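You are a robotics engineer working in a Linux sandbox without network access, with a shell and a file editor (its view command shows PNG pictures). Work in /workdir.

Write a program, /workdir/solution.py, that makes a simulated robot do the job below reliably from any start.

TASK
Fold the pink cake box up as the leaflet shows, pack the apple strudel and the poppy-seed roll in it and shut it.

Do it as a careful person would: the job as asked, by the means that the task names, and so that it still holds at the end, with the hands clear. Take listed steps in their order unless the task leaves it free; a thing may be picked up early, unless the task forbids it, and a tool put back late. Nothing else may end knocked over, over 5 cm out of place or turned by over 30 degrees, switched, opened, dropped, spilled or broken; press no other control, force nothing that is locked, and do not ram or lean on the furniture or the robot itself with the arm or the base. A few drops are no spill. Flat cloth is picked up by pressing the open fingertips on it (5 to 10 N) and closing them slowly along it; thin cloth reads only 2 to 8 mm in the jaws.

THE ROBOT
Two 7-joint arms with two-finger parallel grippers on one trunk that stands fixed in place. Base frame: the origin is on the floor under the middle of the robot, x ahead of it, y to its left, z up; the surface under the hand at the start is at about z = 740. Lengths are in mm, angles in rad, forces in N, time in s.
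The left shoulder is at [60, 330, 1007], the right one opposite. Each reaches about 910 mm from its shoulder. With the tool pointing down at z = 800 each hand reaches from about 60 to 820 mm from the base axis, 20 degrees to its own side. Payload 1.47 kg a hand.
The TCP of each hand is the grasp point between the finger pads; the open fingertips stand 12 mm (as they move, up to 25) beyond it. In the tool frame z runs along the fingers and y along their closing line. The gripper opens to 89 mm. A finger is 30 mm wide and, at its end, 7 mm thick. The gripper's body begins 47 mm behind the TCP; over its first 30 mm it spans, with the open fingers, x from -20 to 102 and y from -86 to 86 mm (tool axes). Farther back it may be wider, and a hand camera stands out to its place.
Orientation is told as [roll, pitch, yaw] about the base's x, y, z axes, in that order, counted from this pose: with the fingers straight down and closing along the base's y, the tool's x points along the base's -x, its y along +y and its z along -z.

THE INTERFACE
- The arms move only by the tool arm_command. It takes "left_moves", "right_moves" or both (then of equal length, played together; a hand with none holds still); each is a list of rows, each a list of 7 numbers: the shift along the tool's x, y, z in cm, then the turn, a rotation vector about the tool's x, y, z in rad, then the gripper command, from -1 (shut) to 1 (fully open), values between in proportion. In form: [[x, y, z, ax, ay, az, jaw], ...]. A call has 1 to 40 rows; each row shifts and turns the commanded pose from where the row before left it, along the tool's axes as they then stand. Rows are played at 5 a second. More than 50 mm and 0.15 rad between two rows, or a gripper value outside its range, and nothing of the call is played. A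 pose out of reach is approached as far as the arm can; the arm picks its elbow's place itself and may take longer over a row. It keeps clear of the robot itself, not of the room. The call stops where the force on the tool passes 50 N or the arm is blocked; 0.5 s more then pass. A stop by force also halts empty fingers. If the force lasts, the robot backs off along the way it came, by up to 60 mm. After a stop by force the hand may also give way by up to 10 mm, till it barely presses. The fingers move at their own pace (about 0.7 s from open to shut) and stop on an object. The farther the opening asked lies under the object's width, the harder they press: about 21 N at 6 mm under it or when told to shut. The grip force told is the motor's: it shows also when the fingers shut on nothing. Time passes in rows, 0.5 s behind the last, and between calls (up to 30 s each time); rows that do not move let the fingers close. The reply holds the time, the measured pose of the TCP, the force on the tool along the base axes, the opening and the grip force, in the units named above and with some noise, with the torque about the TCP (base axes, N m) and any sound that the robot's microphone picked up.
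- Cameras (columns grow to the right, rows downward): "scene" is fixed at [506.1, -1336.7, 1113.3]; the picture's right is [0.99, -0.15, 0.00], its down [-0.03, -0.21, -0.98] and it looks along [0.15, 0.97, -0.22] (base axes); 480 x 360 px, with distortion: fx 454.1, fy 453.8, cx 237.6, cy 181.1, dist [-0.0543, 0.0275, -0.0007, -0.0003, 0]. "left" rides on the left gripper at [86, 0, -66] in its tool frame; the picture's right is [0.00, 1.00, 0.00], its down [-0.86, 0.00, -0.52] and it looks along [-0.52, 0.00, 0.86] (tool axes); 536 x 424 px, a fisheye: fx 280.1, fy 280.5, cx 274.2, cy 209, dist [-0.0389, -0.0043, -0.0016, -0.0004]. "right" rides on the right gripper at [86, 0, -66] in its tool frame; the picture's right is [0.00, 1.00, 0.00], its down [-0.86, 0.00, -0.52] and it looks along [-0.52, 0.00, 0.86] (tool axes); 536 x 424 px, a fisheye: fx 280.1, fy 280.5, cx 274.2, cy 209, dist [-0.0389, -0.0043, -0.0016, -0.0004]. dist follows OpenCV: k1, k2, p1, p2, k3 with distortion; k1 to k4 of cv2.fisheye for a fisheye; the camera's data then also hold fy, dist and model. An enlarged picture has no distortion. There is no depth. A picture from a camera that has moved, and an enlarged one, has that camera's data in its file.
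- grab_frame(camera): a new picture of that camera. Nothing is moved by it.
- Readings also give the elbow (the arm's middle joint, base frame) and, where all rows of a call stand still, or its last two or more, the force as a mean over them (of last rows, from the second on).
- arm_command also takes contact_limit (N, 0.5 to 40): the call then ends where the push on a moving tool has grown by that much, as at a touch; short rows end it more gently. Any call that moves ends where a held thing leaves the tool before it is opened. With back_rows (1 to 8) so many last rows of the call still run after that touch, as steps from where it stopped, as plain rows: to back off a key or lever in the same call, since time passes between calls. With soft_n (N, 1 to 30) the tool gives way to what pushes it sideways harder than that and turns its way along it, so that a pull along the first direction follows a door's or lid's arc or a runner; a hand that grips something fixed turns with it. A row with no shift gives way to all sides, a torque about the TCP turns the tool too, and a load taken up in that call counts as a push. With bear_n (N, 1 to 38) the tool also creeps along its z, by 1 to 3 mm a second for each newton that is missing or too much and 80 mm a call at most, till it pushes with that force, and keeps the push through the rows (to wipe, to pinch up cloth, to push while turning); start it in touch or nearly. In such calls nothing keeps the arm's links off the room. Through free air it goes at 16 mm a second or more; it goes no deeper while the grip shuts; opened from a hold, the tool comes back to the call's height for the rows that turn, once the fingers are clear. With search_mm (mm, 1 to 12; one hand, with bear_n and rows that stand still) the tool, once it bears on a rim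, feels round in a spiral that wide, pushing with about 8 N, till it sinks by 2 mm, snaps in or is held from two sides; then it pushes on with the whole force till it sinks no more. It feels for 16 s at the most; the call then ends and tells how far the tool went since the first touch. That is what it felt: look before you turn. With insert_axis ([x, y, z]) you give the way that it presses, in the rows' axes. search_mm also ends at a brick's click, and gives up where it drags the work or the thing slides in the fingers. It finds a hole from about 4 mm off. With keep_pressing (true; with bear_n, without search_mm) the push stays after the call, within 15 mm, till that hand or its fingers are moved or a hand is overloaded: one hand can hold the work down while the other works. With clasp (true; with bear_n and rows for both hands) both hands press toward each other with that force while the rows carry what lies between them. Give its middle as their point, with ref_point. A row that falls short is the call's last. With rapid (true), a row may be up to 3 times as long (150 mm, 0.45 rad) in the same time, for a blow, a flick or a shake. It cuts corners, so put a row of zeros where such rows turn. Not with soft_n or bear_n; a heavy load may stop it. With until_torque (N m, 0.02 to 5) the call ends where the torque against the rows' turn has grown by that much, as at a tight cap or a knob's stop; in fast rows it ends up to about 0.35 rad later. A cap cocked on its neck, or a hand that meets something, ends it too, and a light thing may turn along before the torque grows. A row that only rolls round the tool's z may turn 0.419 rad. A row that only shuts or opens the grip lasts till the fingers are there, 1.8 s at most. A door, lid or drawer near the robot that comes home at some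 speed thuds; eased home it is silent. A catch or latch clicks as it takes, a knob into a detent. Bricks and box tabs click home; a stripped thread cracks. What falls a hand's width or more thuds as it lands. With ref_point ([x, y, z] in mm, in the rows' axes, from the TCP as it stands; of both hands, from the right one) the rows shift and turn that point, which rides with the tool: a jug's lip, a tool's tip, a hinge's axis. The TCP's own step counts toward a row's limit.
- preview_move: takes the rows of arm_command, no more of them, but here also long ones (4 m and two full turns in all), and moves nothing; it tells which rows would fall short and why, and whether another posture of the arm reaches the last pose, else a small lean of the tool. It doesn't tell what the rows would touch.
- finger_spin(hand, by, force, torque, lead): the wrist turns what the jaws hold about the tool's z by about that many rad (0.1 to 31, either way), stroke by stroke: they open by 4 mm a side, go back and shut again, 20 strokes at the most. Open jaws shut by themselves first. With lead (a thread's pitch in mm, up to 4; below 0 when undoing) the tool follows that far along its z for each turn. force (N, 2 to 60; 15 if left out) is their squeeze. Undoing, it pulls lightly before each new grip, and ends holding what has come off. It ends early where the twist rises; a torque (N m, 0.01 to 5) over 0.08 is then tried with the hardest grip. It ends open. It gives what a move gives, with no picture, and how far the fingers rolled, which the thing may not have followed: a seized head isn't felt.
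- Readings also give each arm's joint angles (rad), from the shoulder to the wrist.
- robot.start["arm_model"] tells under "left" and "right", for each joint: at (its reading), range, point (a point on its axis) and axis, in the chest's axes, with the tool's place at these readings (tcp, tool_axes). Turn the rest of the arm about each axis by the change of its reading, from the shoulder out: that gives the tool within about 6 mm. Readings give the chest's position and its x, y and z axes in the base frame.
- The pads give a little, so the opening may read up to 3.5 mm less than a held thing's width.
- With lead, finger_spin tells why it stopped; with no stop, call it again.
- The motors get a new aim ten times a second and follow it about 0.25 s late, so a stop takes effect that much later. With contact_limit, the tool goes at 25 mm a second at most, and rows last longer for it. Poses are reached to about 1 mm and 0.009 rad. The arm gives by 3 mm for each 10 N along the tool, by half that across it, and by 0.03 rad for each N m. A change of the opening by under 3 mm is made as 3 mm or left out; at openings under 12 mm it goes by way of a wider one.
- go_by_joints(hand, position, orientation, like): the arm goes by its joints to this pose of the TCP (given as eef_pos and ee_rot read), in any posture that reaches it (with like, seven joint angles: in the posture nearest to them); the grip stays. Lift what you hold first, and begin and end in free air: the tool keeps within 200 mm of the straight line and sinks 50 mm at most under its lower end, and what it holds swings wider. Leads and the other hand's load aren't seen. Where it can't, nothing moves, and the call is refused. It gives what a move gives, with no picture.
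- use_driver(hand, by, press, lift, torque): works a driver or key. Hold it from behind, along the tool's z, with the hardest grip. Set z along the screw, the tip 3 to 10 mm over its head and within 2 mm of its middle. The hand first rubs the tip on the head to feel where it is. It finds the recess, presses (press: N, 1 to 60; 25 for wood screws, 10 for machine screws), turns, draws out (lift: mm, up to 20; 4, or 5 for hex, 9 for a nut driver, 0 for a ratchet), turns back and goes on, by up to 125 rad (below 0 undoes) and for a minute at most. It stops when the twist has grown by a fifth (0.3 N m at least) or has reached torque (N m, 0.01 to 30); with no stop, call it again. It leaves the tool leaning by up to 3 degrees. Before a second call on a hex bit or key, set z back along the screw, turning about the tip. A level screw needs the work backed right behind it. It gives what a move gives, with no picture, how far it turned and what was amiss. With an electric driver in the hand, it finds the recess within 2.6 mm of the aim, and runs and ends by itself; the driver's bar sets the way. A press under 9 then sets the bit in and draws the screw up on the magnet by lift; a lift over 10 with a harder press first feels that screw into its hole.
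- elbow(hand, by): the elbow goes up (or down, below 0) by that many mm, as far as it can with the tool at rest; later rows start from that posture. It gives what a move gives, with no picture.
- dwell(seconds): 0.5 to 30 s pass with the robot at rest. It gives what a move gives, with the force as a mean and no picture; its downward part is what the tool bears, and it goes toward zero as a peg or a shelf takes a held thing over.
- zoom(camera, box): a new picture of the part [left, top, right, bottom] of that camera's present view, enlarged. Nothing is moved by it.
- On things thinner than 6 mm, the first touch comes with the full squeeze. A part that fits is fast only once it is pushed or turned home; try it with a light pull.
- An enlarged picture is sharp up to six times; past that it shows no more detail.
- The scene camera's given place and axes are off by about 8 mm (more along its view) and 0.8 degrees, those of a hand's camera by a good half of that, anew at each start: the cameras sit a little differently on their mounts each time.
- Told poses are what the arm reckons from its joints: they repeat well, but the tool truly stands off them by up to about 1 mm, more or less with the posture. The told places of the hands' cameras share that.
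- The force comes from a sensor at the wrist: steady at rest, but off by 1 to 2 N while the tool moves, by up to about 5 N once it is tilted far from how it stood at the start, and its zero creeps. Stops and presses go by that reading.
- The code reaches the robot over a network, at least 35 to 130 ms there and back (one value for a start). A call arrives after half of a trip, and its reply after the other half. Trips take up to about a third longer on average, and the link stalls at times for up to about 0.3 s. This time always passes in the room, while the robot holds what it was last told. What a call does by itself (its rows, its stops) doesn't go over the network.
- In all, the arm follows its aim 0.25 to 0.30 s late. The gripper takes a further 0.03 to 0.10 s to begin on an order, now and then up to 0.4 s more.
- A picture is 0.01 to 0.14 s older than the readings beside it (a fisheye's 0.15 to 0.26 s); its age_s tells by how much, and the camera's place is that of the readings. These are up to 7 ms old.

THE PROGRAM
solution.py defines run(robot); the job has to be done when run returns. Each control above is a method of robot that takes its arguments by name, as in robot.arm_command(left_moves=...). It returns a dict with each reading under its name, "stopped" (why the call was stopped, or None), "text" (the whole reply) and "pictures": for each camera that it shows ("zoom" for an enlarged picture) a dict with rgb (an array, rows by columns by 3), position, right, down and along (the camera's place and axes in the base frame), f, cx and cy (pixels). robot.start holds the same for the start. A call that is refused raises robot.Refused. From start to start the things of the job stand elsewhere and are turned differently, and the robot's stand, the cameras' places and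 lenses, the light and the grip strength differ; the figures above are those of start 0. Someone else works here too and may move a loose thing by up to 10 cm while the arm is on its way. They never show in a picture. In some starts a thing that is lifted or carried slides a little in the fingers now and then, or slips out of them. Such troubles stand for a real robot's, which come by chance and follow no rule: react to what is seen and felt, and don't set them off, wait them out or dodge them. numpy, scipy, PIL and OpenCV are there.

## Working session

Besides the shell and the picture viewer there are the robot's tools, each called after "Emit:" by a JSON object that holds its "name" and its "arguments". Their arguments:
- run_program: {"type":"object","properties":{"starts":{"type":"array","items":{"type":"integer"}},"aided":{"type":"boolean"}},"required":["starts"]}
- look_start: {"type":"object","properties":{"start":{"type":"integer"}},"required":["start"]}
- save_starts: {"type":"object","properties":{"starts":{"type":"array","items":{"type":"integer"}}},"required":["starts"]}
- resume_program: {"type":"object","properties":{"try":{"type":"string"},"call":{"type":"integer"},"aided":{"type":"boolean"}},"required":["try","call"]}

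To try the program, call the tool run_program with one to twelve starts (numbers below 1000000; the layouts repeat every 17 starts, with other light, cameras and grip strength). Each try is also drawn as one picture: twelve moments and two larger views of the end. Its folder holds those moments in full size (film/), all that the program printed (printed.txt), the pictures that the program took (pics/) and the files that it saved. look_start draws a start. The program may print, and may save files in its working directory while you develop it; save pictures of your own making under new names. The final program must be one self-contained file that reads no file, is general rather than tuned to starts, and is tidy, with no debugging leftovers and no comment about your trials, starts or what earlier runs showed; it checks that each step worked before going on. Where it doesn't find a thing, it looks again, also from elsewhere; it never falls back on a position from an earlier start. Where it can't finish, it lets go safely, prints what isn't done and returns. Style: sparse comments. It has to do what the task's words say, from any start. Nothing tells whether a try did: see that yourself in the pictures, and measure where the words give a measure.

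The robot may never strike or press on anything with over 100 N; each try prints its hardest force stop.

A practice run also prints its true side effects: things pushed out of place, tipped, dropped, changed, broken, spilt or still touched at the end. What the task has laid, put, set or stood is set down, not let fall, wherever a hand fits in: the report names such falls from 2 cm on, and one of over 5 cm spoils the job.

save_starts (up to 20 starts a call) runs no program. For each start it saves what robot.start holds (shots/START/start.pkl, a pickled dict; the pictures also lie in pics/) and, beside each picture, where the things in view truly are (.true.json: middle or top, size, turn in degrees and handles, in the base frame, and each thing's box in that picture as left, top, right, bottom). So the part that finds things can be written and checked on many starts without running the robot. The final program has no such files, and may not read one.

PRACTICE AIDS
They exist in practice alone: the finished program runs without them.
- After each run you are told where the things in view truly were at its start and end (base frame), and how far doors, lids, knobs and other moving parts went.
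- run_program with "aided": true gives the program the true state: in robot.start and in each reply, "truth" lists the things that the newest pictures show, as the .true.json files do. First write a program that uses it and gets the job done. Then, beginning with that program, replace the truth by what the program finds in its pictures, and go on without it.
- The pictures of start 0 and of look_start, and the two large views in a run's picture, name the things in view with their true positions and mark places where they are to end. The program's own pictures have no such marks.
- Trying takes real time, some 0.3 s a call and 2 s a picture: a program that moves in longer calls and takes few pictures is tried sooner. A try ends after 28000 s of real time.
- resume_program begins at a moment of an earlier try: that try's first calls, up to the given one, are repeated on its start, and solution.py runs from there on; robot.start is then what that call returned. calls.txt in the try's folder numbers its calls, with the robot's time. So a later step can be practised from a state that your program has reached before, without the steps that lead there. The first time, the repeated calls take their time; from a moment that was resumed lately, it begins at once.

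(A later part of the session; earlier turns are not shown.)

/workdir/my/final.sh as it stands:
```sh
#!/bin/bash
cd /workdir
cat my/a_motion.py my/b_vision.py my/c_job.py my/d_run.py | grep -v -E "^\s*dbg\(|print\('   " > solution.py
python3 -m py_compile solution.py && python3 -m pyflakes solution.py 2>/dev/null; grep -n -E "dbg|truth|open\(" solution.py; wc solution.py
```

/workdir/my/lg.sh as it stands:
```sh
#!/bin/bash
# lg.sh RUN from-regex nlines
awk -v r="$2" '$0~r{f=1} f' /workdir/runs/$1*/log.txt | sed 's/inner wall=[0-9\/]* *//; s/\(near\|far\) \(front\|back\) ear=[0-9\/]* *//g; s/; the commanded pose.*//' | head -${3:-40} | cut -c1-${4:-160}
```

Emit:
{"name": "run_program", "arguments": {"starts": [8,10,13], "aided": true}}

```text
start 8: the program ran to its end; ended at 1326 s after 708 calls; force stops 0; side effects: none; picture: runs/097_start8/film.png
truly, at the start (base frame, mm): pink cake box middle [637.0, -379.0, 741.0], turned 139.0 degrees; apple strudel middle [598.0, 17.0, 769.0], turned 93.0 degrees; pink cake box inside top [636.0, -380.0, 743.0], turned 139.0 degrees; poppy-seed roll middle [594.0, 101.0, 769.0], turned 93.0 degrees; cooling board middle [596.0, 59.0, 747.0], turned 93.0 degrees; pink cake box right back ear middle [471.0, -394.0, 741.0], turned to 0.0 degrees (shut 90.0, open 0.0); pink cake box right side middle [550.0, -303.0, 741.0], turned to 0.0 degrees (shut 90.0, open 0.0); pink cake box right lid wing middle [401.0, -491.0, 741.0], turned to 0.0 degrees (shut 90.0, open 0.0); pink cake box back wall middle [558.0, -470.0, 741.0], turned to -0.0 degrees (shut 90.0, open 0.0); pink cake box right front ear middle [630.0, -210.0, 741.0], turned to -0.0 degrees (shut 90.0, open 0.0); pink cake box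 lid middle [483.0, -558.0, 741.0], turned to 0.0 degrees (shut 90.0, open 0.0); pink cake box front wall middle [716.0, -287.0, 741.0], turned to -0.0 degrees (shut 90.0, open 0.0)
truly, at the end (base frame, mm): pink cake box middle [516.0, -158.0, 741.0], turned -180.0 degrees; apple strudel middle [517.0, -126.0, 758.0], turned 90.0 degrees; pink cake box inside top [516.0, -160.0, 743.0], turned -180.0 degrees; poppy-seed roll middle [516.0, -200.0, 758.0], turned 90.0 degrees; pink cake box right back ear middle [452.0, -252.0, 766.0], turned to 89.5 degrees (shut 90.0, open 0.0); pink cake box back wall middle [517.0, -255.0, 766.0], turned to 89.0 degrees (shut 90.0, open 0.0); pink cake box left back ear middle [581.0, -251.0, 765.0], turned to 89.5 degrees (shut 90.0, open 0.0)
truly, parts that move: pink cake box right back ear turns from 90 (shut) to 0 (open) degrees: 0 at the start, -67 to 163.2 on the way, 89.5 at the end; pink cake box right side turns from 90 (shut) to 0 (open) degrees: 0 at the start, 0 to 157.3 on the way, 89.7 at the end; pink cake box right lid wing turns from 90 (shut) to 0 (open) degrees: 0 at the start, -0.2 to 157.4 on the way, 87.8 at the end; pink cake box back wall turns from 90 (shut) to 0 (open) degrees: -0 at the start, -0.1 to 90.6 on the way, 89 at the end; pink cake box right front ear turns from 90 (shut) to 0 (open) degrees: -0 at the start, -67.1 to 163.4 on the way, 89.6 at the end; pink cake box lid turns from 90 (shut) to 0 (open) degrees: 0 at the start, -1.8 to 93.1 on the way, 93.1 at the end; pink cake box front wall turns from 90 (shut) to 0 (open) degrees: -0 at the start, -0 to 90.8 on the way, 89.4 at the end; pink cake box lid flap turns from 90 (shut) to 0 (open) degrees: 0 at the start, 0 to 134.4 on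 the way, 86.9 at the end
Once more: the pink cake box has moved
Once more: the pink cake box has moved
Once more: the pink cake box has moved
Once more: stopped in row 2 (right hand): the force on the tool changed by as much as was asked; the commanded pose now lies on the row's line, as far along as the tool got
Once more: stopped in row 2 (right hand): the force on the tool changed by as much as was asked; the commanded pose now lies on the row's line, as far along as the tool got
Once more: the pink cake box has moved
Once more: it found no way there; nothing moved
Once more: the pink cake box has moved
Once more: stopped in row 10 (left hand): the force on the tool changed by as much as was asked; the commanded pose now lies on the row's line, as far along as the tool got
Once more: something is in the way of the fingers
Once more: the apple strudel is not seen between the fingers and over the box
Once more: stopped in row 2 (left hand): the force on the tool changed by as much as was asked; the commanded pose now lies on the row's line, as far along as the tool got
The box is folded, packed and shut.

start 10: the program ran to its end; ended at 1587 s after 831 calls; force stops 0; side effects: none; picture: runs/097_start10/film.png
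truly, at the start (base frame, mm): pink cake box middle [547.0, -302.0, 741.0], turned 169.0 degrees; apple strudel middle [711.0, 74.0, 769.0], turned 178.0 degrees; pink cake box inside top [547.0, -304.0, 743.0], turned 169.0 degrees; poppy-seed roll middle [627.0, 77.0, 769.0], turned 178.0 degrees; pink cake box right back ear middle [412.0, -399.0, 741.0], turned to 0.0 degrees (shut 90.0, open 0.0); pink cake box right side middle [434.0, -281.0, 741.0], turned to 0.0 degrees (shut 90.0, open 0.0); pink cake box back wall middle [525.0, -421.0, 741.0], turned to -0.0 degrees (shut 90.0, open 0.0); pink cake box right lid wing middle [399.0, -518.0, 741.0], turned to 0.0 degrees (shut 90.0, open 0.0); pink cake box lid middle [504.0, -534.0, 741.0], turned to 0.0 degrees (shut 90.0, open 0.0); folded green t-shirt middle [648.0, 670.0, 771.0], turned -89.0 degrees; pink cake box right front ear middle [456.0, -160.0, 741.0], turned to -0.0 degrees (shut 90.0, open 0.0); pink cake box left back ear middle [639.0, -442.0, 741.0], turned to 0.0 degrees (shut 90.0, open 0.0); folded blue t-shirt middle [640.0, 661.0, 750.0], turned -91.0 degrees; pink cake box front wall middle [570.0, -183.0, 741.0], turned to -0.0 degrees (shut 90.0, open 0.0); pink cake box left side middle [661.0, -323.0, 741.0], turned to 0.0 degrees (shut 90.0, open 0.0); pink cake box left lid wing middle [607.0, -557.0, 741.0], turned to 0.0 degrees (shut 90.0, open 0.0)
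truly, at the end (base frame, mm): pink cake box middle [516.0, -153.0, 741.0], turned 180.0 degrees; apple strudel middle [517.0, -121.0, 758.0], turned -90.0 degrees; pink cake box inside top [516.0, -154.0, 743.0], turned 180.0 degrees; poppy-seed roll middle [515.0, -197.0, 758.0], turned -91.0 degrees; pink cake box right back ear middle [451.0, -246.0, 766.0], turned to 89.4 degrees (shut 90.0, open 0.0); pink cake box back wall middle [516.0, -250.0, 766.0], turned to 87.4 degrees (shut 90.0, open 0.0); pink cake box left back ear middle [580.0, -246.0, 765.0], turned to 89.4 degrees (shut 90.0, open 0.0)
truly, parts that move: pink cake box right back ear turns from 90 (shut) to 0 (open) degrees: 0 at the start, -63.5 to 163.7 on the way, 89.4 at the end; pink cake box right side turns from 90 (shut) to 0 (open) degrees: 0 at the start, -0.2 to 156.2 on the way, 89.5 at the end; pink cake box back wall turns from 90 (shut) to 0 (open) degrees: -0 at the start, -0.1 to 90.5 on the way, 87.4 at the end; pink cake box right lid wing turns from 90 (shut) to 0 (open) degrees: 0 at the start, -0.2 to 156.9 on the way, 90.9 at the end; pink cake box lid turns from 90 (shut) to 0 (open) degrees: 0 at the start, -2.4 to 93 on the way, 92.9 at the end; pink cake box right front ear turns from 90 (shut) to 0 (open) degrees: -0 at the start, -63.6 to 161.1 on the way, 89.6 at the end; pink cake box left back ear turns from 90 (shut) to 0 (open) degrees: 0 at the start, -76.1 to 165.6 on the way, 89.4 at the end; pink cake box front wall turns from 90 (shut) to 0 (open) degrees: -0 at the start, -0.1 to 90.6 on the way, 89.4 at the end
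Once more: the pink cake box has moved
Once more: the pink cake box has moved
Once more: the pink cake box has moved
Once more: the pink cake box has moved
Once more: the pink cake box has moved
Once more: the pink cake box has moved
Once more: the pink cake box has moved
Once more: the pink cake box has moved
Once more: the pink cake box has moved
Once more: something is in the way of the fingers
Once more: the pink cake box has moved
Once more: the pastry is not in the fingers
Once more: the pink cake box has moved
The box is folded, packed and shut.

start 13: the program ran to its end; ended at 1384 s after 730 calls; force stops 0; side effects: none; picture: runs/097_start13/film.png
truly, at the start (base frame, mm): pink cake box middle [621.0, -140.0, 741.0], turned 144.0 degrees; apple strudel middle [615.0, 191.0, 769.0], turned 129.0 degrees; pink cake box inside top [620.0, -142.0, 743.0], turned 144.0 degrees; poppy-seed roll middle [562.0, 256.0, 769.0], turned 129.0 degrees; pink cake box right back ear middle [457.0, -170.0, 741.0], turned to 0.0 degrees (shut 90.0, open 0.0); pink cake box right side middle [527.0, -72.0, 741.0], turned to 0.0 degrees (shut 90.0, open 0.0); pink cake box back wall middle [550.0, -238.0, 741.0], turned to -0.0 degrees (shut 90.0, open 0.0); pink cake box right lid wing middle [394.0, -272.0, 741.0], turned to 0.0 degrees (shut 90.0, open 0.0); cooling board middle [589.0, 223.0, 747.0], turned 129.0 degrees; pink cake box lid middle [482.0, -331.0, 741.0], turned to 0.0 degrees (shut 90.0, open 0.0); pink cake box right front ear middle [599.0, 27.0, 741.0], turned to -0.0 degrees (shut 90.0, open 0.0); pink cake box front wall middle [692.0, -42.0, 741.0], turned to -0.0 degrees (shut 90.0, open 0.0); pink cake box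 left back ear middle [644.0, -305.0, 741.0], turned to 0.0 degrees (shut 90.0, open 0.0); pink cake box left side middle [714.0, -208.0, 741.0], turned to 0.0 degrees (shut 90.0, open 0.0); pink cake box wall top middle [708.0, -20.0, 741.0], turned to -0.0 degrees (shut 90.0, open 0.0); pink cake box left lid wing middle [566.0, -396.0, 741.0], turned to 0.0 degrees (shut 90.0, open 0.0)
truly, at the end (base frame, mm): pink cake box middle [514.0, -127.0, 741.0], turned -180.0 degrees; apple strudel middle [515.0, -95.0, 758.0], turned 89.0 degrees; pink cake box inside top [514.0, -128.0, 743.0], turned -180.0 degrees; poppy-seed roll middle [515.0, -171.0, 758.0], turned 89.0 degrees; cooling board middle [589.0, 223.0, 747.0], turned 129.0 degrees; pink cake box right back ear middle [450.0, -220.0, 766.0], turned to 89.4 degrees (shut 90.0, open 0.0); pink cake box back wall middle [515.0, -224.0, 766.0], turned to 87.4 degrees (shut 90.0, open 0.0)
truly, parts that move: pink cake box right back ear turns from 90 (shut) to 0 (open) degrees: 0 at the start, -68.3 to 164.8 on the way, 89.4 at the end; pink cake box right side turns from 90 (shut) to 0 (open) degrees: 0 at the start, 0 to 157.7 on the way, 89.7 at the end; pink cake box back wall turns from 90 (shut) to 0 (open) degrees: -0 at the start, -0.2 to 90.6 on the way, 87.4 at the end; pink cake box right lid wing turns from 90 (shut) to 0 (open) degrees: 0 at the start, -0.1 to 157.5 on the way, 91.5 at the end; pink cake box lid turns from 90 (shut) to 0 (open) degrees: 0 at the start, -1.7 to 93 on the way, 93 at the end; pink cake box right front ear turns from 90 (shut) to 0 (open) degrees: -0 at the start, -68.4 to 163.9 on the way, 89.6 at the end; pink cake box front wall turns from 90 (shut) to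 0 (open) degrees: -0 at the start, -0 to 90.6 on the way, 89.4 at the end; pink cake box left back ear turns from 90 (shut) to 0 (open) degrees: 0 at the start, -76.3 to 164.9 on the way, 89.4 at the end
Once more: the pink cake box has moved
Once more: stopped in row 1 (left hand): the force on the tool changed by as much as was asked; the commanded pose now lies on the row's line, as far along as the tool got
Once more: the pink cake box has moved
Once more: the pink cake box has moved
Once more: the pink cake box has moved
Once more: the pink cake box has moved
Once more: the pink cake box has moved
Once more: the pink cake box has moved
Once more: the pink cake box has moved
Once more: something is in the way of the fingers
Once more: the apple strudel is not seen between the fingers and over the box
Once more: the pink cake box has moved
The box is folded, packed and shut.
```

```bash
cd /workdir; my/lg.sh 097_start10 'in pack' 75 170; echo; my/lg.sh 097_start8 'no way' 14 170;  grep -B8 'no way' runs/097_start8/log.txt | cut -c1-200
```

```text
  -- in pack poppy-seed roll
    v82 poppy share=0.95 doubt=1.0 err=[ 0.2 -0.3  0. ] -0
  -- SHOVED poppy-seed roll -44 -6
  STOP stopped in row 2 (left hand): the force on the tool changed by as much as was asked
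  STOP stopped in row 1 (left hand): the force on the tool changed by as much as was asked
  STOP stopped in row 1 (left hand): the force on the tool changed by as much as was asked
Once more: something is in the way of the fingers
    v83 pink  share=1.01 doubt=1.2 err=[-1.3 -0.2 -0.1] 
    v83 pink  share=0.39 doubt=3.9 err=[-7.9 -6.5  4.6] near side=95/90
    v85 poppy share=0.75 doubt=1.3 err=[-0.4 -1.9  0. ] -0
    v85 poppy share=0.75 doubt=1.3 err=[-0.4 -1.9  0. ] -0
    v85 poppy share=0.42 doubt=2.0 err=[  3.6  -5.4 -14. ] -0
    v85 poppy share=0.42 doubt=1.8 err=[  3.6  -5.3 -14. ] -0
    v86 poppy share=0.92 doubt=1.0 err=[ 0.1 -1.6  0. ] -0
   grip 46.8 2.4 [0.9 1.2 1.6]
1278 in hand  0.0 lid=-2 lidflap=81 |516 -151 0
    v87 pink  share=0.86 doubt=0.8 err=[-1.4 -2.8 -0.5]
  STOP stopped in row 11 (left hand): the force on the tool changed by as much as was asked
1284 down p=[ -0.1 -42.6  32. ] e=[ 0.  -0.2  0.1] F=[ 0.7  1.1 -1.8] w=46.8  |516 -151 0
    v88 pink  share=0.99 doubt=1.1 err=[-1.1 -0.1 -0.1] 
    v88 pink  share=0.39 doubt=3.9 err=[-7.6 -7.6  4.7] near side=94/90
    v89 poppy share=0.98 doubt=1.3 err=[-0.6 -1.1  0. ] -1
    v89 poppy share=0.98 doubt=1.3 err=[-0.6 -1.1  0. ] -1
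    v90 pink  share=1.00 doubt=1.1 err=[-0.9 -0.1 -0.1] 
    v90 pink  share=0.40 doubt=3.7 err=[-6.9 -6.7  4.5] near side=94/90
    v91 apple share=0.95 doubt=1.4 err=[ 0.8 -1.5  0. ] -0
    v91 apple share=0.95 doubt=1.3 err=[ 0.7 -1.5  0. ] -0
  -- in pack apple strudel
  -- SHOVED pink cake box -18 37
    v92 apple share=0.81 doubt=1.2 err=[-0.2 -0.7  0. ] -0
   grip 46.3 2.3 [0.8 1.5 1.5]
1339 in hand  1.0  |516 -151 0
    v93 pink  share=0.00 doubt=2.7 err=[-18.8  36.9  -3.4]
   grip 46.3 2.2 [ 0.5  1.4 -1.6]
  STOP stopped in row 11 (left hand): the force on the tool changed by as much as was asked
1352 down p=[202.1 199.5  43. ] e=[ 0.2  0.  -0.1] F=[ 0.4  1.4 -1.7] w=46.3  |516 -151 0
Once more: the pink cake box has moved
    v94 pink  share=1.00 doubt=1.3 err=[-0.9 -0.7 -0.2] 
    v94 pink  share=0.43 doubt=2.8 err=[-0.   3.5 -1.9] back wall=14/22 near side=94/90
    v95 apple share=0.97 doubt=1.4 err=[ 0.5 -1.3  0. ] -1
    v95 apple share=0.96 doubt=1.4 err=[ 0.5 -1.3  0. ] -1
    v96 apple share=0.80 doubt=1.2 err=[ 0.2 -0.6  0. ] -1
   grip 46.8 2.7 [1.  1.2 1.7]
  STOP stopped in row 5 (left hand): the held thing left the tool
   grip 44.8 0.1 [0.4 1.2 0.1]
   grip 44.8 0.1 [0.3 1.3 0.1]
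Once more: the pastry is not in the fingers
    v97 pink  share=0.99 doubt=1.2 err=[-0.9 -0.4 -0.1] 
    v97 pink  share=0.39 doubt=3.6 err=[-7.4 -7.6  4.6] near side=94/90
    v98 apple share=0.94 doubt=1.5 err=[ 1.2 -1.9  0. ] -0
    v98 apple share=0.94 doubt=1.4 err=[ 1.2 -2.   0. ] -0
    v99 apple share=0.82 doubt=1.1 err=[ 0.4 -0.9  0. ] -0
   grip 46.8 2.3 [1.2 1.2 1.6]
1438 in hand  1.0  |516 -151 0
    v100 pink  share=0.83 doubt=0.9 err=[-1.  -2.3 -0.5]
1444 down p=[ 0.1 32.1 29.8] e=[0.1 0.1 0.4] F=[ 0.1  1.7 -0.2] w=46.8  |516 -151 0
    v101 pink  share=1.00 doubt=1.2 err=[-1.2 -0.1 -0.1] 
    v101 pink  share=0.40 doubt=3.6 err=[-7.2 -8.2  4.6] near side=94/90
    v102 apple share=0.82 doubt=1.9 err=[-0.6 -1.3  0. ] -1
    v102 apple share=0.84 doubt=1.7 err=[-0.6 -1.1  0. ] -1
    v103 pink  share=0.99 doubt=1.1 err=[-1.  -0.2 -0.1] 
    v103 pink  share=0.41 doubt=3.7 err=[-7.4 -7.8  4.7] near side=94/90
  -- in shut_lid 0
  -- SHOVED pink cake box 39 16
    v104 pink  share=0.00 doubt=2.7 err=[38.  16.1  7.2]
Once more: the pink cake box has moved
    v106 pink  share=0.24 doubt=4.2 err=[22.2 -2.  -0.2] lid=21/-2
    v106 pink  share=0.49 doubt=1.8 err=[-1.4 -3.4 -0.1] front wall=83/89 lid=29/-2 flap=75/81
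    v106 pink  share=0.88 doubt=1.1 err=[-1.7 -0.6  0. ] back wall=14/22 lid=8/-2
    v106 pink  share=0.71 doubt=1.2 err=[-2.1 -6.2 -0.1] front wall=85/89 back wall=3/22 lid=26/-2
    v107 pink  share=0.99 doubt=0.5 err=[-2.5 -3.6 -0.4]
1523 lid up p=[  -0.3 -138.9   90.2] e=[-0.3  0.5 -0.9] F=[ 0.6 -1.9  2.5] w=0.0 lid=4 Rbear=88 bwall=75 Lbear=89 |516 -151 0
1526 wall up p=[  0.5 -80.3  96. ] e=[0.5 0.1 1.2] F=[ 0.1 -2.3  3.6] w=0.0 lid=50 Rbear=90 bwall=90 |516 -148 0
1527 lid down p=[  0.2 -72.9  89.9] e=[ 0.2 -0.1  0.3] F=[ 0.8 -2.5  2.7] w=0.0 lid=63 |516 -148 0
1533 forked p=[  0.1  86.9 123.1] e=[ 0.1 -0.1  0.6] F=[1.  2.1 0.8] w=35.6 lid=71 innerwall=88 |516 -148 0

Once more: it found no way there; nothing moved
    v50 pink  share=0.07 doubt=3.1 err=[10.8 75.2 -8.8] back wall=27/33 near wing=120/0
    v50 pink  share=0.16 doubt=2.0 err=[-1.3  8.  -8.5] near side=94/90 near wing=109/0 far side=86/90
    v50 pink  share=0.25 doubt=1.3 err=[ -8.3 -17.7   3.2] near wing=102/0 far side=85/90
    v50 pink  share=0.89 doubt=1.2 err=[-1.7  1.7 -0.1] 
720 hold p=[  39.  -226.5   30.2] e=[11.4 -2.4 16.9] F=[ 5.7  0.1 25.1] w=0.0 bwall=32 |517 -170 1 z=793.0 tilt=32
730 still p=[  38.8 -226.5   30.2] e=[11.2 -2.4 16.9] F=[ 7.2 -0.2 24.2] w=0.0  |517 -170 1 z=793.0 tilt=32
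    v51 pink  share=0.88 doubt=1.3 err=[-0.3 -1.4 -0.1] 
734 catch p=[-129.3 -200.8   26.4] e=[-17.4  -4.7  -0.9] F=[-17.5   2.7   3.6] w=0.0 -2.5  |517 -170 1 z=793.0 tilt=32
735 catch p=[-129.5 -200.8   26.4] e=[-15.3  -4.5  -1.2] F=[-14.7   0.1   1.4] w=0.0 0.3  |517 -170 1 z=793.0 tilt=32
738 pried p=[-107.9 -200.7   61.7] e=[-8.2 -5.   7.7] F=[-10.    1.2   9.1] w=0.0 3.5 Rlidwing=63 |517 -170 1 z=793.0 tilt=32
749 over p=[ -58.2 -202.6   43.2] e=[-0.6 -3.   3.6] F=[-1.  -1.5  3.3] w=0.0 Rlidwing=157 |517 -170 1 z=793.0 tilt=32
    v53 pink  share=0.90 doubt=0.7 err=[ 0.5  0.6 -0.2] 
    v53 pink  share=0.24 doubt=2.0 err=[-1.6  3.8  1.7] back wall=30/35 near side=94/90 near wing=30/92 far side=95/90
637 catch p=[ -0.6 114.9  59.2] e=[3.6 7.3 1.4] F=[ 0.5 10.8  5.1] w=0.0  |517 -155 1
646 swung p=[   0.1 -118.7  218.6] e=[2.4 0.8 6.3] F=[2.6 0.2 5.2] w=0.0 Rbear=90 bwall=90 Lbear=90 |518 -252 1 z=838.0 tilt=90
649 back p=[  0.3  42.5 206.5] e=[ 0.2 -0.3 -0.8] F=[-0.2  0.7 -0.1] w=0.0 Rbear=85 bwall=34 Lbear=86 |517 -171 1 z=795.0 tilt=34
    v48 pink  share=0.56 doubt=1.0 err=[-1.1  0.3  0. ] inner wall=90/85 back wall=0/34 near side=86/90
    v48 pink  share=0.83 doubt=0.9 err=[-2.3  0.4  0.2] inner wall=90/85
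  -- in fold_near_wing 0
  -- SHOVED pink cake box -66 59
683 hold p=[  39.6 -226.6   30.2] e=[11.9 -2.9 16.5] F=[ 6.7 -1.3 24.5] w=0.0  |517 -170 1 z=794.0 tilt=33
Once more: it found no way there; nothing moved
```

```bash
cd /workdir; my/final.sh; cmp solution.py my/solution_v7.py && echo same
```

```text
 1377  8342 67402 solution.py
same
```

Emit:
{"name": "run_program", "arguments": {"starts": [212,213,214,215,216,217,218,219,220]}}

```text
start 212: the program ran to its end; ended at 919 s after 474 calls; force stops 0; side effects: none; picture: runs/098_start212/film.png
truly, at the start (base frame, mm): pink cake box middle [637.0, -379.0, 741.0], turned 139.0 degrees; apple strudel middle [598.0, 17.0, 769.0], turned 93.0 degrees; pink cake box inside top [636.0, -380.0, 743.0], turned 139.0 degrees; poppy-seed roll middle [594.0, 101.0, 769.0], turned 93.0 degrees; cooling board middle [596.0, 59.0, 747.0], turned 93.0 degrees; pink cake box right back ear middle [471.0, -394.0, 741.0], turned to 0.0 degrees (shut 90.0, open 0.0); pink cake box right lid wing middle [401.0, -491.0, 741.0], turned to 0.0 degrees (shut 90.0, open 0.0); pink cake box back wall middle [558.0, -470.0, 741.0], turned to -0.0 degrees (shut 90.0, open 0.0); pink cake box right side middle [550.0, -303.0, 741.0], turned to 0.0 degrees (shut 90.0, open 0.0); pink cake box lid middle [483.0, -558.0, 741.0], turned to 0.0 degrees (shut 90.0, open 0.0); pink cake box right front ear middle [630.0, -210.0, 741.0], turned to -0.0 degrees (shut 90.0, open 0.0); pink cake box lid flap middle [411.0, -642.0, 741.0], turned to 0.0 degrees (shut 90.0, open 0.0); pink cake box left back ear middle [646.0, -545.0, 741.0], turned to 0.0 degrees (shut 90.0, open 0.0); pink cake box left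 lid wing middle [561.0, -629.0, 741.0], turned to 0.0 degrees (shut 90.0, open 0.0)
truly, at the end (base frame, mm): pink cake box middle [523.0, -149.0, 741.0], turned 180.0 degrees; apple strudel middle [523.0, -116.0, 758.0], turned 89.0 degrees; pink cake box inside top [523.0, -151.0, 743.0], turned 180.0 degrees; poppy-seed roll middle [523.0, -191.0, 758.0], turned 89.0 degrees; pink cake box right back ear middle [458.0, -242.0, 765.0], turned to 89.4 degrees (shut 90.0, open 0.0); pink cake box back wall middle [523.0, -247.0, 766.0], turned to 87.5 degrees (shut 90.0, open 0.0); pink cake box left back ear middle [587.0, -243.0, 766.0], turned to 89.4 degrees (shut 90.0, open 0.0)
truly, parts that move: pink cake box right back ear turns from 90 (shut) to 0 (open) degrees: 0 at the start, -67.4 to 165.2 on the way, 89.4 at the end; pink cake box right lid wing turns from 90 (shut) to 0 (open) degrees: 0 at the start, 0 to 156.9 on the way, 91.2 at the end; pink cake box back wall turns from 90 (shut) to 0 (open) degrees: -0 at the start, -0.1 to 90.6 on the way, 87.5 at the end; pink cake box right side turns from 90 (shut) to 0 (open) degrees: 0 at the start, -0.1 to 157.4 on the way, 90 at the end; pink cake box lid turns from 90 (shut) to 0 (open) degrees: 0 at the start, -1 to 94 on the way, 94 at the end; pink cake box right front ear turns from 90 (shut) to 0 (open) degrees: -0 at the start, -67.5 to 164.3 on the way, 89.6 at the end; pink cake box lid flap turns from 90 (shut) to 0 (open) degrees: 0 at the start, 0 to 134.3 on the way, 85.7 at the end; pink cake box left back ear turns from 90 (shut) to 0 (open) degrees: 0 at the start, -76.4 to 165 on the way, 89.4 at the end
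The box is folded, packed and shut.

start 213: the program ran to its end; ended at 906 s after 457 calls; force stops 0; side effects: none; picture: runs/098_start213/film.png
truly, at the start (base frame, mm): pink cake box middle [621.0, -102.0, 741.0], turned -160.0 degrees; apple strudel middle [715.0, 288.0, 769.0], turned -125.0 degrees; pink cake box inside top [621.0, -104.0, 743.0], turned -160.0 degrees; poppy-seed roll middle [667.0, 219.0, 769.0], turned -125.0 degrees; pink cake box right side middle [512.0, -142.0, 741.0], turned to 0.0 degrees (shut 90.0, open 0.0); pink cake box right back ear middle [554.0, -255.0, 741.0], turned to 0.0 degrees (shut 90.0, open 0.0); pink cake box right front ear middle [470.0, -27.0, 741.0], turned to -0.0 degrees (shut 90.0, open 0.0); pink cake box back wall middle [663.0, -215.0, 741.0], turned to -0.0 degrees (shut 90.0, open 0.0); pink cake box right lid wing middle [605.0, -363.0, 741.0], turned to 0.0 degrees (shut 90.0, open 0.0); pink cake box front wall middle [579.0, 11.0, 741.0], turned to -0.0 degrees (shut 90.0, open 0.0); pink cake box wall top middle [570.0, 37.0, 741.0], turned to -0.0 degrees (shut 90.0, open 0.0); pink cake box inner wall middle [560.0, 62.0, 741.0], turned to 0.0 degrees (shut 90.0, open 0.0); pink cake box lid middle [703.0, -324.0, 741.0], turned to 0.0 degrees (shut 90.0, open 0.0)
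truly, at the end (base frame, mm): pink cake box middle [565.0, -128.0, 741.0], turned -178.0 degrees; apple strudel middle [566.0, -97.0, 758.0], turned -89.0 degrees; pink cake box inside top [565.0, -129.0, 743.0], turned -178.0 degrees; poppy-seed roll middle [566.0, -171.0, 758.0], turned -89.0 degrees; cooling board middle [691.0, 254.0, 747.0], turned -125.0 degrees; pink cake box right back ear middle [504.0, -223.0, 765.0], turned to 89.4 degrees (shut 90.0, open 0.0); pink cake box back wall middle [568.0, -225.0, 766.0], turned to 87.4 degrees (shut 90.0, open 0.0)
truly, parts that move: pink cake box right side turns from 90 (shut) to 0 (open) degrees: 0 at the start, -0.4 to 157.8 on the way, 90 at the end; pink cake box right back ear turns from 90 (shut) to 0 (open) degrees: 0 at the start, -68.7 to 166 on the way, 89.4 at the end; pink cake box right front ear turns from 90 (shut) to 0 (open) degrees: -0 at the start, -68.8 to 165.7 on the way, 89.6 at the end; pink cake box back wall turns from 90 (shut) to 0 (open) degrees: -0 at the start, -0.1 to 90.6 on the way, 87.4 at the end; pink cake box right lid wing turns from 90 (shut) to 0 (open) degrees: 0 at the start, 0 to 156.5 on the way, 91 at the end; pink cake box front wall turns from 90 (shut) to 0 (open) degrees: -0 at the start, -0.1 to 90.8 on the way, 89.4 at the end; pink cake box wall top turns from 90 (shut) to 0 (open) degrees: -0 at the start, -0 to 97.7 on the way, 92.6 at the end; pink cake box inner wall turns from 90 (shut) to 0 (open) degrees: 0 at the start, 0 to 109.6 on the way, 86.5 at the end
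The box is folded, packed and shut.

start 214: the program ran to its end; ended at 891 s after 448 calls; force stops 0; side effects: none; picture: runs/098_start214/film.png
truly, at the start (base frame, mm): pink cake box middle [547.0, -302.0, 741.0], turned 169.0 degrees; apple strudel middle [711.0, 74.0, 769.0], turned 178.0 degrees; pink cake box inside top [547.0, -304.0, 743.0], turned 169.0 degrees; poppy-seed roll middle [627.0, 77.0, 769.0], turned 178.0 degrees; folded green t-shirt middle [648.0, 670.0, 771.0], turned -89.0 degrees; folded blue t-shirt middle [640.0, 661.0, 750.0], turned -91.0 degrees; pink cake box back wall middle [525.0, -421.0, 741.0], turned to -0.0 degrees (shut 90.0, open 0.0); pink cake box right back ear middle [412.0, -399.0, 741.0], turned to 0.0 degrees (shut 90.0, open 0.0); pink cake box lid middle [504.0, -534.0, 741.0], turned to 0.0 degrees (shut 90.0, open 0.0); pink cake box right lid wing middle [399.0, -518.0, 741.0], turned to 0.0 degrees (shut 90.0, open 0.0); pink cake box right side middle [434.0, -281.0, 741.0], turned to 0.0 degrees (shut 90.0, open 0.0); pink cake box left back ear middle [639.0, -442.0, 741.0], turned to 0.0 degrees (shut 90.0, open 0.0); pink cake box left lid wing middle [607.0, -557.0, 741.0], turned to 0.0 degrees (shut 90.0, open 0.0); pink cake box left side middle [661.0, -323.0, 741.0], turned to 0.0 degrees (shut 90.0, open 0.0); pink cake box lid flap middle [483.0, -643.0, 741.0], turned to 0.0 degrees (shut 90.0, open 0.0); pink cake box front wall middle [570.0, -183.0, 741.0], turned to -0.0 degrees (shut 90.0, open 0.0)
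truly, at the end (base frame, mm): pink cake box middle [520.0, -146.0, 741.0], turned 179.0 degrees; apple strudel middle [520.0, -113.0, 758.0], turned -91.0 degrees; pink cake box inside top [520.0, -147.0, 743.0], turned 179.0 degrees; poppy-seed roll middle [520.0, -189.0, 758.0], turned -91.0 degrees; pink cake box right back ear middle [455.0, -239.0, 765.0], turned to 89.4 degrees (shut 90.0, open 0.0); pink cake box back wall middle [519.0, -243.0, 766.0], turned to 87.4 degrees (shut 90.0, open 0.0); pink cake box left back ear middle [584.0, -240.0, 765.0], turned to 89.4 degrees (shut 90.0, open 0.0)
truly, parts that move: pink cake box back wall turns from 90 (shut) to 0 (open) degrees: -0 at the start, -0.1 to 90.6 on the way, 87.4 at the end; pink cake box right back ear turns from 90 (shut) to 0 (open) degrees: 0 at the start, -69 to 165.7 on the way, 89.4 at the end; pink cake box lid turns from 90 (shut) to 0 (open) degrees: 0 at the start, -1.5 to 93.6 on the way, 93.6 at the end; pink cake box right lid wing turns from 90 (shut) to 0 (open) degrees: 0 at the start, -0.1 to 156.3 on the way, 91 at the end; pink cake box right side turns from 90 (shut) to 0 (open) degrees: 0 at the start, 0 to 157.9 on the way, 90.1 at the end; pink cake box left back ear turns from 90 (shut) to 0 (open) degrees: 0 at the start, -76.2 to 165.3 on the way, 89.4 at the end; pink cake box left lid wing turns from 90 (shut) to 0 (open) degrees: 0 at the start, 0 to 158.6 on the way, 92.2 at the end; pink cake box left side turns from 90 (shut) to 0 (open) degrees: 0 at the start, 0 to 160.2 on the way, 90 at the end
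The box is folded, packed and shut.

start 215: the program ran to its end; ended at 1020 s after 496 calls; force stops 0; side effects: none; picture: runs/098_start215/film.png
truly, at the start (base frame, mm): pink cake box middle [560.0, -107.0, 741.0], turned 157.0 degrees; apple strudel middle [594.0, 257.0, 769.0], turned 1.0 degrees; pink cake box inside top [560.0, -109.0, 743.0], turned 157.0 degrees; poppy-seed roll middle [678.0, 259.0, 769.0], turned 1.0 degrees; cooling board middle [636.0, 258.0, 747.0], turned 1.0 degrees; pink cake box right front ear middle [501.0, 50.0, 741.0], turned to -0.0 degrees (shut 90.0, open 0.0); pink cake box right side middle [454.0, -63.0, 741.0], turned to 0.0 degrees (shut 90.0, open 0.0); pink cake box right back ear middle [407.0, -174.0, 741.0], turned to 0.0 degrees (shut 90.0, open 0.0); pink cake box inner wall middle [628.0, 54.0, 741.0], turned to 0.0 degrees (shut 90.0, open 0.0); pink cake box back wall middle [514.0, -219.0, 741.0], turned to -0.0 degrees (shut 90.0, open 0.0); pink cake box wall top middle [618.0, 29.0, 741.0], turned to -0.0 degrees (shut 90.0, open 0.0); pink cake box right lid wing middle [370.0, -287.0, 741.0], turned to 0.0 degrees (shut 90.0, open 0.0); pink cake box front wall middle [607.0, 4.0, 741.0], turned to -0.0 degrees (shut 90.0, open 0.0); pink cake box lid middle [469.0, -325.0, 741.0], turned to 0.0 degrees (shut 90.0, open 0.0); pink cake box left side middle [667.0, -152.0, 741.0], turned to 0.0 degrees (shut 90.0, open 0.0); pink cake box left back ear middle [620.0, -263.0, 741.0], turned to 0.0 degrees (shut 90.0, open 0.0)
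truly, at the end (base frame, mm): pink cake box middle [539.0, -128.0, 741.0], turned 179.0 degrees; apple strudel middle [537.0, -172.0, 758.0], turned 89.0 degrees; pink cake box inside top [539.0, -130.0, 743.0], turned 179.0 degrees; poppy-seed roll middle [542.0, -96.0, 758.0], turned 89.0 degrees; cooling board middle [636.0, 258.0, 747.0], turned 1.0 degrees; pink cake box right back ear middle [473.0, -220.0, 765.0], turned to 89.4 degrees (shut 90.0, open 0.0); pink cake box back wall middle [537.0, -225.0, 766.0], turned to 87.5 degrees (shut 90.0, open 0.0)
truly, parts that move: pink cake box right front ear turns from 90 (shut) to 0 (open) degrees: -0 at the start, -68.6 to 163.2 on the way, 89.6 at the end; pink cake box right side turns from 90 (shut) to 0 (open) degrees: 0 at the start, 0 to 157.8 on the way, 89.9 at the end; pink cake box right back ear turns from 90 (shut) to 0 (open) degrees: 0 at the start, -68.6 to 164.4 on the way, 89.4 at the end; pink cake box inner wall turns from 90 (shut) to 0 (open) degrees: 0 at the start, 0 to 109.6 on the way, 86.2 at the end; pink cake box back wall turns from 90 (shut) to 0 (open) degrees: -0 at the start, -0.1 to 90.6 on the way, 87.5 at the end; pink cake box wall top turns from 90 (shut) to 0 (open) degrees: -0 at the start, -0 to 97.9 on the way, 92.9 at the end; pink cake box right lid wing turns from 90 (shut) to 0 (open) degrees: 0 at the start, 0 to 157.3 on the way, 91.4 at the end; pink cake box front wall turns from 90 (shut) to 0 (open) degrees: -0 at the start, -0.1 to 90.7 on the way, 89.4 at the end
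Once more: the fingers lost the panel's edge
The box is folded, packed and shut.

start 216: the program ran to its end; ended at 906 s after 463 calls; force stops 0; side effects: none; picture: runs/098_start216/film.png
truly, at the start (base frame, mm): pink cake box middle [641.0, -218.0, 741.0], turned 174.0 degrees; apple strudel middle [583.0, 194.0, 769.0], turned 48.0 degrees; pink cake box inside top [640.0, -220.0, 743.0], turned 174.0 degrees; poppy-seed roll middle [639.0, 256.0, 769.0], turned 48.0 degrees; folded green t-shirt middle [648.0, 770.0, 771.0], turned -89.0 degrees; folded blue t-shirt middle [640.0, 761.0, 750.0], turned -91.0 degrees; pink cake box right lid wing middle [509.0, -444.0, 741.0], turned to 0.0 degrees (shut 90.0, open 0.0); pink cake box lid flap middle [602.0, -563.0, 741.0], turned to 0.0 degrees (shut 90.0, open 0.0); pink cake box lid middle [614.0, -453.0, 741.0], turned to 0.0 degrees (shut 90.0, open 0.0); pink cake box right back ear middle [512.0, -325.0, 741.0], turned to 0.0 degrees (shut 90.0, open 0.0)
truly, at the end (base frame, mm): pink cake box middle [507.0, -123.0, 741.0], turned -179.0 degrees; apple strudel middle [508.0, -165.0, 758.0], turned 91.0 degrees; pink cake box inside top [507.0, -125.0, 743.0], turned -179.0 degrees; poppy-seed roll middle [506.0, -91.0, 758.0], turned 91.0 degrees; cooling board middle [611.0, 225.0, 747.0], turned 48.0 degrees; pink cake box right back ear middle [445.0, -218.0, 766.0], turned to 89.4 degrees (shut 90.0, open 0.0); pink cake box back wall middle [510.0, -221.0, 766.0], turned to 87.4 degrees (shut 90.0, open 0.0)
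truly, parts that move: pink cake box right lid wing turns from 90 (shut) to 0 (open) degrees: 0 at the start, -0.1 to 157.2 on the way, 91.6 at the end; pink cake box lid flap turns from 90 (shut) to 0 (open) degrees: 0 at the start, 0 to 134.5 on the way, 86.4 at the end; pink cake box lid turns from 90 (shut) to 0 (open) degrees: 0 at the start, -1 to 93.3 on the way, 93.3 at the end; pink cake box right back ear turns from 90 (shut) to 0 (open) degrees: 0 at the start, -69.1 to 163.4 on the way, 89.4 at the end; pink cake box back wall turns from 90 (shut) to 0 (open) degrees: -0 at the start, -0.1 to 90.6 on the way, 87.4 at the end; pink cake box left lid wing turns from 90 (shut) to 0 (open) degrees: 0 at the start, 0 to 159.6 on the way, 93 at the end; pink cake box inner wall turns from 90 (shut) to 0 (open) degrees: 0 at the start, 0 to 101.1 on the way, 96.1 at the end; pink cake box wall top turns from 90 (shut) to 0 (open) degrees: -0 at the start, -0 to 98 on the way, 83 at the end
The box is folded, packed and shut.

start 217: the program ran to its end; ended at 939 s after 497 calls; force stops 1, the hardest at 50 N; side effects: none; picture: runs/098_start217/film.png
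truly, at the start (base frame, mm): pink cake box middle [621.0, -140.0, 741.0], turned 144.0 degrees; apple strudel middle [615.0, 191.0, 769.0], turned 129.0 degrees; pink cake box inside top [620.0, -142.0, 743.0], turned 144.0 degrees; poppy-seed roll middle [562.0, 256.0, 769.0], turned 129.0 degrees; pink cake box right back ear middle [457.0, -170.0, 741.0], turned to 0.0 degrees (shut 90.0, open 0.0); pink cake box right side middle [527.0, -72.0, 741.0], turned to 0.0 degrees (shut 90.0, open 0.0); pink cake box back wall middle [550.0, -238.0, 741.0], turned to -0.0 degrees (shut 90.0, open 0.0); pink cake box right lid wing middle [394.0, -272.0, 741.0], turned to 0.0 degrees (shut 90.0, open 0.0); pink cake box right front ear middle [599.0, 27.0, 741.0], turned to -0.0 degrees (shut 90.0, open 0.0); pink cake box lid middle [482.0, -331.0, 741.0], turned to 0.0 degrees (shut 90.0, open 0.0); cooling board middle [589.0, 223.0, 747.0], turned 129.0 degrees; pink cake box front wall middle [692.0, -42.0, 741.0], turned to -0.0 degrees (shut 90.0, open 0.0); pink cake box left back ear middle [644.0, -305.0, 741.0], turned to 0.0 degrees (shut 90.0, open 0.0); pink cake box wall top middle [708.0, -20.0, 741.0], turned to -0.0 degrees (shut 90.0, open 0.0); pink cake box left side middle [714.0, -208.0, 741.0], turned to 0.0 degrees (shut 90.0, open 0.0); pink cake box left lid wing middle [566.0, -396.0, 741.0], turned to 0.0 degrees (shut 90.0, open 0.0)
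truly, at the end (base frame, mm): pink cake box middle [521.0, -126.0, 741.0], turned 179.0 degrees; apple strudel middle [524.0, -94.0, 758.0], turned 89.0 degrees; pink cake box inside top [521.0, -128.0, 743.0], turned 179.0 degrees; poppy-seed roll middle [520.0, -170.0, 758.0], turned 89.0 degrees; cooling board middle [589.0, 223.0, 747.0], turned 129.0 degrees; pink cake box right back ear middle [455.0, -219.0, 765.0], turned to 89.4 degrees (shut 90.0, open 0.0); pink cake box back wall middle [520.0, -224.0, 766.0], turned to 87.4 degrees (shut 90.0, open 0.0)
truly, parts that move: pink cake box right back ear turns from 90 (shut) to 0 (open) degrees: 0 at the start, -69.2 to 164.6 on the way, 89.4 at the end; pink cake box right side turns from 90 (shut) to 0 (open) degrees: 0 at the start, -0.1 to 158 on the way, 90.1 at the end; pink cake box back wall turns from 90 (shut) to 0 (open) degrees: -0 at the start, -0.1 to 90.6 on the way, 87.4 at the end; pink cake box right lid wing turns from 90 (shut) to 0 (open) degrees: 0 at the start, 0 to 158 on the way, 91.8 at the end; pink cake box right front ear turns from 90 (shut) to 0 (open) degrees: -0 at the start, -69.2 to 165.8 on the way, 89.6 at the end; pink cake box lid turns from 90 (shut) to 0 (open) degrees: 0 at the start, -1 to 93.4 on the way, 93.4 at the end; pink cake box front wall turns from 90 (shut) to 0 (open) degrees: -0 at the start, -0.1 to 91 on the way, 89.4 at the end; pink cake box left back ear turns from 90 (shut) to 0 (open) degrees: 0 at the start, -76 to 164.7 on the way, 89.4 at the end
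Once more: stopped in row 2 (left hand): the force on the tool passed its limit at 50 N (the readings are from after the stop); the commanded pose is now the measured one
The box is folded, packed and shut.

start 218: the program ran to its end; ended at 861 s after 445 calls; force stops 0; side effects: none; picture: runs/098_start218/film.png
truly, at the start (base frame, mm): pink cake box middle [572.0, -300.0, 741.0], turned -179.0 degrees; apple strudel middle [593.0, 68.0, 769.0], turned -4.0 degrees; pink cake box inside top [572.0, -302.0, 743.0], turned -179.0 degrees; poppy-seed roll middle [677.0, 62.0, 769.0], turned -4.0 degrees; pink cake box right side middle [457.0, -302.0, 741.0], turned to 0.0 degrees (shut 90.0, open 0.0); pink cake box right back ear middle [459.0, -423.0, 741.0], turned to 0.0 degrees (shut 90.0, open 0.0); pink cake box back wall middle [574.0, -421.0, 741.0], turned to -0.0 degrees (shut 90.0, open 0.0); pink cake box right front ear middle [454.0, -180.0, 741.0], turned to -0.0 degrees (shut 90.0, open 0.0); pink cake box front wall middle [570.0, -179.0, 741.0], turned to -0.0 degrees (shut 90.0, open 0.0); pink cake box wall top middle [569.0, -152.0, 741.0], turned to -0.0 degrees (shut 90.0, open 0.0); pink cake box right lid wing middle [471.0, -542.0, 741.0], turned to 0.0 degrees (shut 90.0, open 0.0); pink cake box left side middle [688.0, -298.0, 741.0], turned to 0.0 degrees (shut 90.0, open 0.0); pink cake box inner wall middle [569.0, -125.0, 741.0], turned to 0.0 degrees (shut 90.0, open 0.0); pink cake box lid middle [577.0, -536.0, 741.0], turned to 0.0 degrees (shut 90.0, open 0.0); pink cake box left back ear middle [690.0, -418.0, 741.0], turned to 0.0 degrees (shut 90.0, open 0.0); cooling board middle [635.0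, 65.0, 747.0], turned -4.0 degrees
truly, at the end (base frame, mm): pink cake box middle [518.0, -163.0, 741.0], turned -178.0 degrees; apple strudel middle [519.0, -206.0, 758.0], turned 91.0 degrees; pink cake box inside top [518.0, -165.0, 743.0], turned -178.0 degrees; poppy-seed roll middle [516.0, -131.0, 758.0], turned 91.0 degrees; pink cake box right back ear middle [457.0, -258.0, 765.0], turned to 89.4 degrees (shut 90.0, open 0.0); pink cake box back wall middle [521.0, -261.0, 766.0], turned to 87.4 degrees (shut 90.0, open 0.0); pink cake box left back ear middle [586.0, -255.0, 766.0], turned to 89.4 degrees (shut 90.0, open 0.0)
truly, parts that move: pink cake box right side turns from 90 (shut) to 0 (open) degrees: 0 at the start, -0.2 to 157.6 on the way, 90 at the end; pink cake box right back ear turns from 90 (shut) to 0 (open) degrees: 0 at the start, -67.8 to 165.1 on the way, 89.4 at the end; pink cake box back wall turns from 90 (shut) to 0 (open) degrees: -0 at the start, -0.1 to 90.6 on the way, 87.4 at the end; pink cake box right front ear turns from 90 (shut) to 0 (open) degrees: -0 at the start, -67.9 to 164.5 on the way, 89.6 at the end; pink cake box front wall turns from 90 (shut) to 0 (open) degrees: -0 at the start, -0.1 to 90.7 on the way, 89.4 at the end; pink cake box wall top turns from 90 (shut) to 0 (open) degrees: -0 at the start, -0 to 97.7 on the way, 91 at the end; pink cake box right lid wing turns from 90 (shut) to 0 (open) degrees: 0 at the start, 0 to 155.9 on the way, 90.5 at the end; pink cake box left side turns from 90 (shut) to 0 (open) degrees: 0 at the start, 0 to 160.2 on the way, 89.8 at the end
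The box is folded, packed and shut.

start 219: the program ran to its end; ended at 865 s after 442 calls; force stops 0; side effects: none; picture: runs/098_start219/film.png
truly, at the start (base frame, mm): pink cake box middle [631.0, -222.0, 741.0], turned 169.0 degrees; apple strudel middle [695.0, 54.0, 769.0], turned 110.0 degrees; pink cake box inside top [630.0, -224.0, 743.0], turned 169.0 degrees; poppy-seed roll middle [667.0, 133.0, 769.0], turned 110.0 degrees; pink cake box right back ear middle [495.0, -319.0, 741.0], turned to 0.0 degrees (shut 90.0, open 0.0); pink cake box right lid wing middle [482.0, -438.0, 741.0], turned to 0.0 degrees (shut 90.0, open 0.0); pink cake box right side middle [517.0, -201.0, 741.0], turned to 0.0 degrees (shut 90.0, open 0.0); pink cake box back wall middle [608.0, -341.0, 741.0], turned to -0.0 degrees (shut 90.0, open 0.0); pink cake box lid middle [587.0, -454.0, 741.0], turned to 0.0 degrees (shut 90.0, open 0.0); pink cake box right front ear middle [540.0, -80.0, 741.0], turned to -0.0 degrees (shut 90.0, open 0.0); cooling board middle [681.0, 93.0, 747.0], turned 110.0 degrees; pink cake box lid flap middle [566.0, -563.0, 741.0], turned to 0.0 degrees (shut 90.0, open 0.0); pink cake box left back ear middle [722.0, -362.0, 741.0], turned to 0.0 degrees (shut 90.0, open 0.0); pink cake box inner wall middle [663.0, -50.0, 741.0], turned to 0.0 degrees (shut 90.0, open 0.0); pink cake box left lid wing middle [690.0, -477.0, 741.0], turned to 0.0 degrees (shut 90.0, open 0.0); pink cake box wall top middle [658.0, -77.0, 741.0], turned to -0.0 degrees (shut 90.0, open 0.0)
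truly, at the end (base frame, mm): pink cake box middle [564.0, -141.0, 741.0], turned 178.0 degrees; apple strudel middle [566.0, -109.0, 758.0], turned 88.0 degrees; pink cake box inside top [564.0, -142.0, 743.0], turned 178.0 degrees; poppy-seed roll middle [562.0, -185.0, 758.0], turned 88.0 degrees; pink cake box right back ear middle [497.0, -232.0, 765.0], turned to 89.4 degrees (shut 90.0, open 0.0); pink cake box back wall middle [561.0, -238.0, 766.0], turned to 87.5 degrees (shut 90.0, open 0.0)
truly, parts that move: pink cake box right back ear turns from 90 (shut) to 0 (open) degrees: 0 at the start, -68.4 to 164.9 on the way, 89.4 at the end; pink cake box right lid wing turns from 90 (shut) to 0 (open) degrees: 0 at the start, -0.4 to 157.9 on the way, 91.8 at the end; pink cake box right side turns from 90 (shut) to 0 (open) degrees: 0 at the start, -0.4 to 157.7 on the way, 90 at the end; pink cake box back wall turns from 90 (shut) to 0 (open) degrees: -0 at the start, -0.1 to 90.6 on the way, 87.5 at the end; pink cake box lid turns from 90 (shut) to 0 (open) degrees: 0 at the start, -1 to 93.9 on the way, 93.9 at the end; pink cake box right front ear turns from 90 (shut) to 0 (open) degrees: -0 at the start, -68.4 to 162.9 on the way, 89.6 at the end; pink cake box lid flap turns from 90 (shut) to 0 (open) degrees: 0 at the start, 0 to 134.3 on the way, 85.8 at the end; pink cake box left back ear turns from 90 (shut) to 0 (open) degrees: 0 at the start, -76.5 to 164.6 on the way, 89.4 at the end
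The box is folded, packed and shut.

start 220: the program ran to its end; ended at 875 s after 449 calls; force stops 0; side effects: none; picture: runs/098_start220/film.png
truly, at the start (base frame, mm): pink cake box middle [520.0, -252.0, 741.0], turned 177.0 degrees; apple strudel middle [514.0, 87.0, 769.0], turned 40.0 degrees; pink cake box inside top [520.0, -254.0, 743.0], turned 177.0 degrees; poppy-seed roll middle [578.0, 141.0, 769.0], turned 40.0 degrees; pink cake box back wall middle [513.0, -373.0, 741.0], turned to -0.0 degrees (shut 90.0, open 0.0); pink cake box right back ear middle [398.0, -365.0, 741.0], turned to 0.0 degrees (shut 90.0, open 0.0); pink cake box lid middle [506.0, -488.0, 741.0], turned to 0.0 degrees (shut 90.0, open 0.0); pink cake box left back ear middle [628.0, -379.0, 741.0], turned to 0.0 degrees (shut 90.0, open 0.0); pink cake box right side middle [405.0, -245.0, 741.0], turned to 0.0 degrees (shut 90.0, open 0.0); pink cake box right lid wing middle [400.0, -485.0, 741.0], turned to 0.0 degrees (shut 90.0, open 0.0); cooling board middle [546.0, 114.0, 747.0], turned 40.0 degrees; pink cake box left side middle [636.0, -259.0, 741.0], turned to 0.0 degrees (shut 90.0, open 0.0); pink cake box left lid wing middle [612.0, -497.0, 741.0], turned to 0.0 degrees (shut 90.0, open 0.0); pink cake box front wall middle [527.0, -131.0, 741.0], turned to -0.0 degrees (shut 90.0, open 0.0); pink cake box lid flap middle [499.0, -599.0, 741.0], turned to 0.0 degrees (shut 90.0, open 0.0); pink cake box inner wall middle [531.0, -77.0, 741.0], turned to 0.0 degrees (shut 90.0, open 0.0)
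truly, at the end (base frame, mm): pink cake box middle [545.0, -136.0, 741.0], turned 179.0 degrees; apple strudel middle [545.0, -180.0, 758.0], turned 89.0 degrees; pink cake box inside top [545.0, -138.0, 743.0], turned 179.0 degrees; poppy-seed roll middle [547.0, -104.0, 758.0], turned 89.0 degrees; cooling board middle [546.0, 114.0, 747.0], turned 40.0 degrees; pink cake box right back ear middle [479.0, -229.0, 766.0], turned to 89.4 degrees (shut 90.0, open 0.0); pink cake box back wall middle [543.0, -234.0, 766.0], turned to 87.4 degrees (shut 90.0, open 0.0)
truly, parts that move: pink cake box back wall turns from 90 (shut) to 0 (open) degrees: -0 at the start, -0.1 to 90.6 on the way, 87.4 at the end; pink cake box right back ear turns from 90 (shut) to 0 (open) degrees: 0 at the start, -69.5 to 163.8 on the way, 89.4 at the end; pink cake box lid turns from 90 (shut) to 0 (open) degrees: 0 at the start, -1.7 to 93 on the way, 93 at the end; pink cake box left back ear turns from 90 (shut) to 0 (open) degrees: 0 at the start, -75.8 to 166.5 on the way, 89.4 at the end; pink cake box right side turns from 90 (shut) to 0 (open) degrees: 0 at the start, 0 to 158.1 on the way, 89.5 at the end; pink cake box right lid wing turns from 90 (shut) to 0 (open) degrees: 0 at the start, 0 to 158.2 on the way, 91.7 at the end; pink cake box left side turns from 90 (shut) to 0 (open) degrees: 0 at the start, 0 to 160.1 on the way, 90.3 at the end; pink cake box left lid wing turns from 90 (shut) to 0 (open) degrees: 0 at the start, 0 to 158.9 on the way, 92.4 at the end
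Once more: the fingers lost the panel's edge
The box is folded, packed and shut.
```

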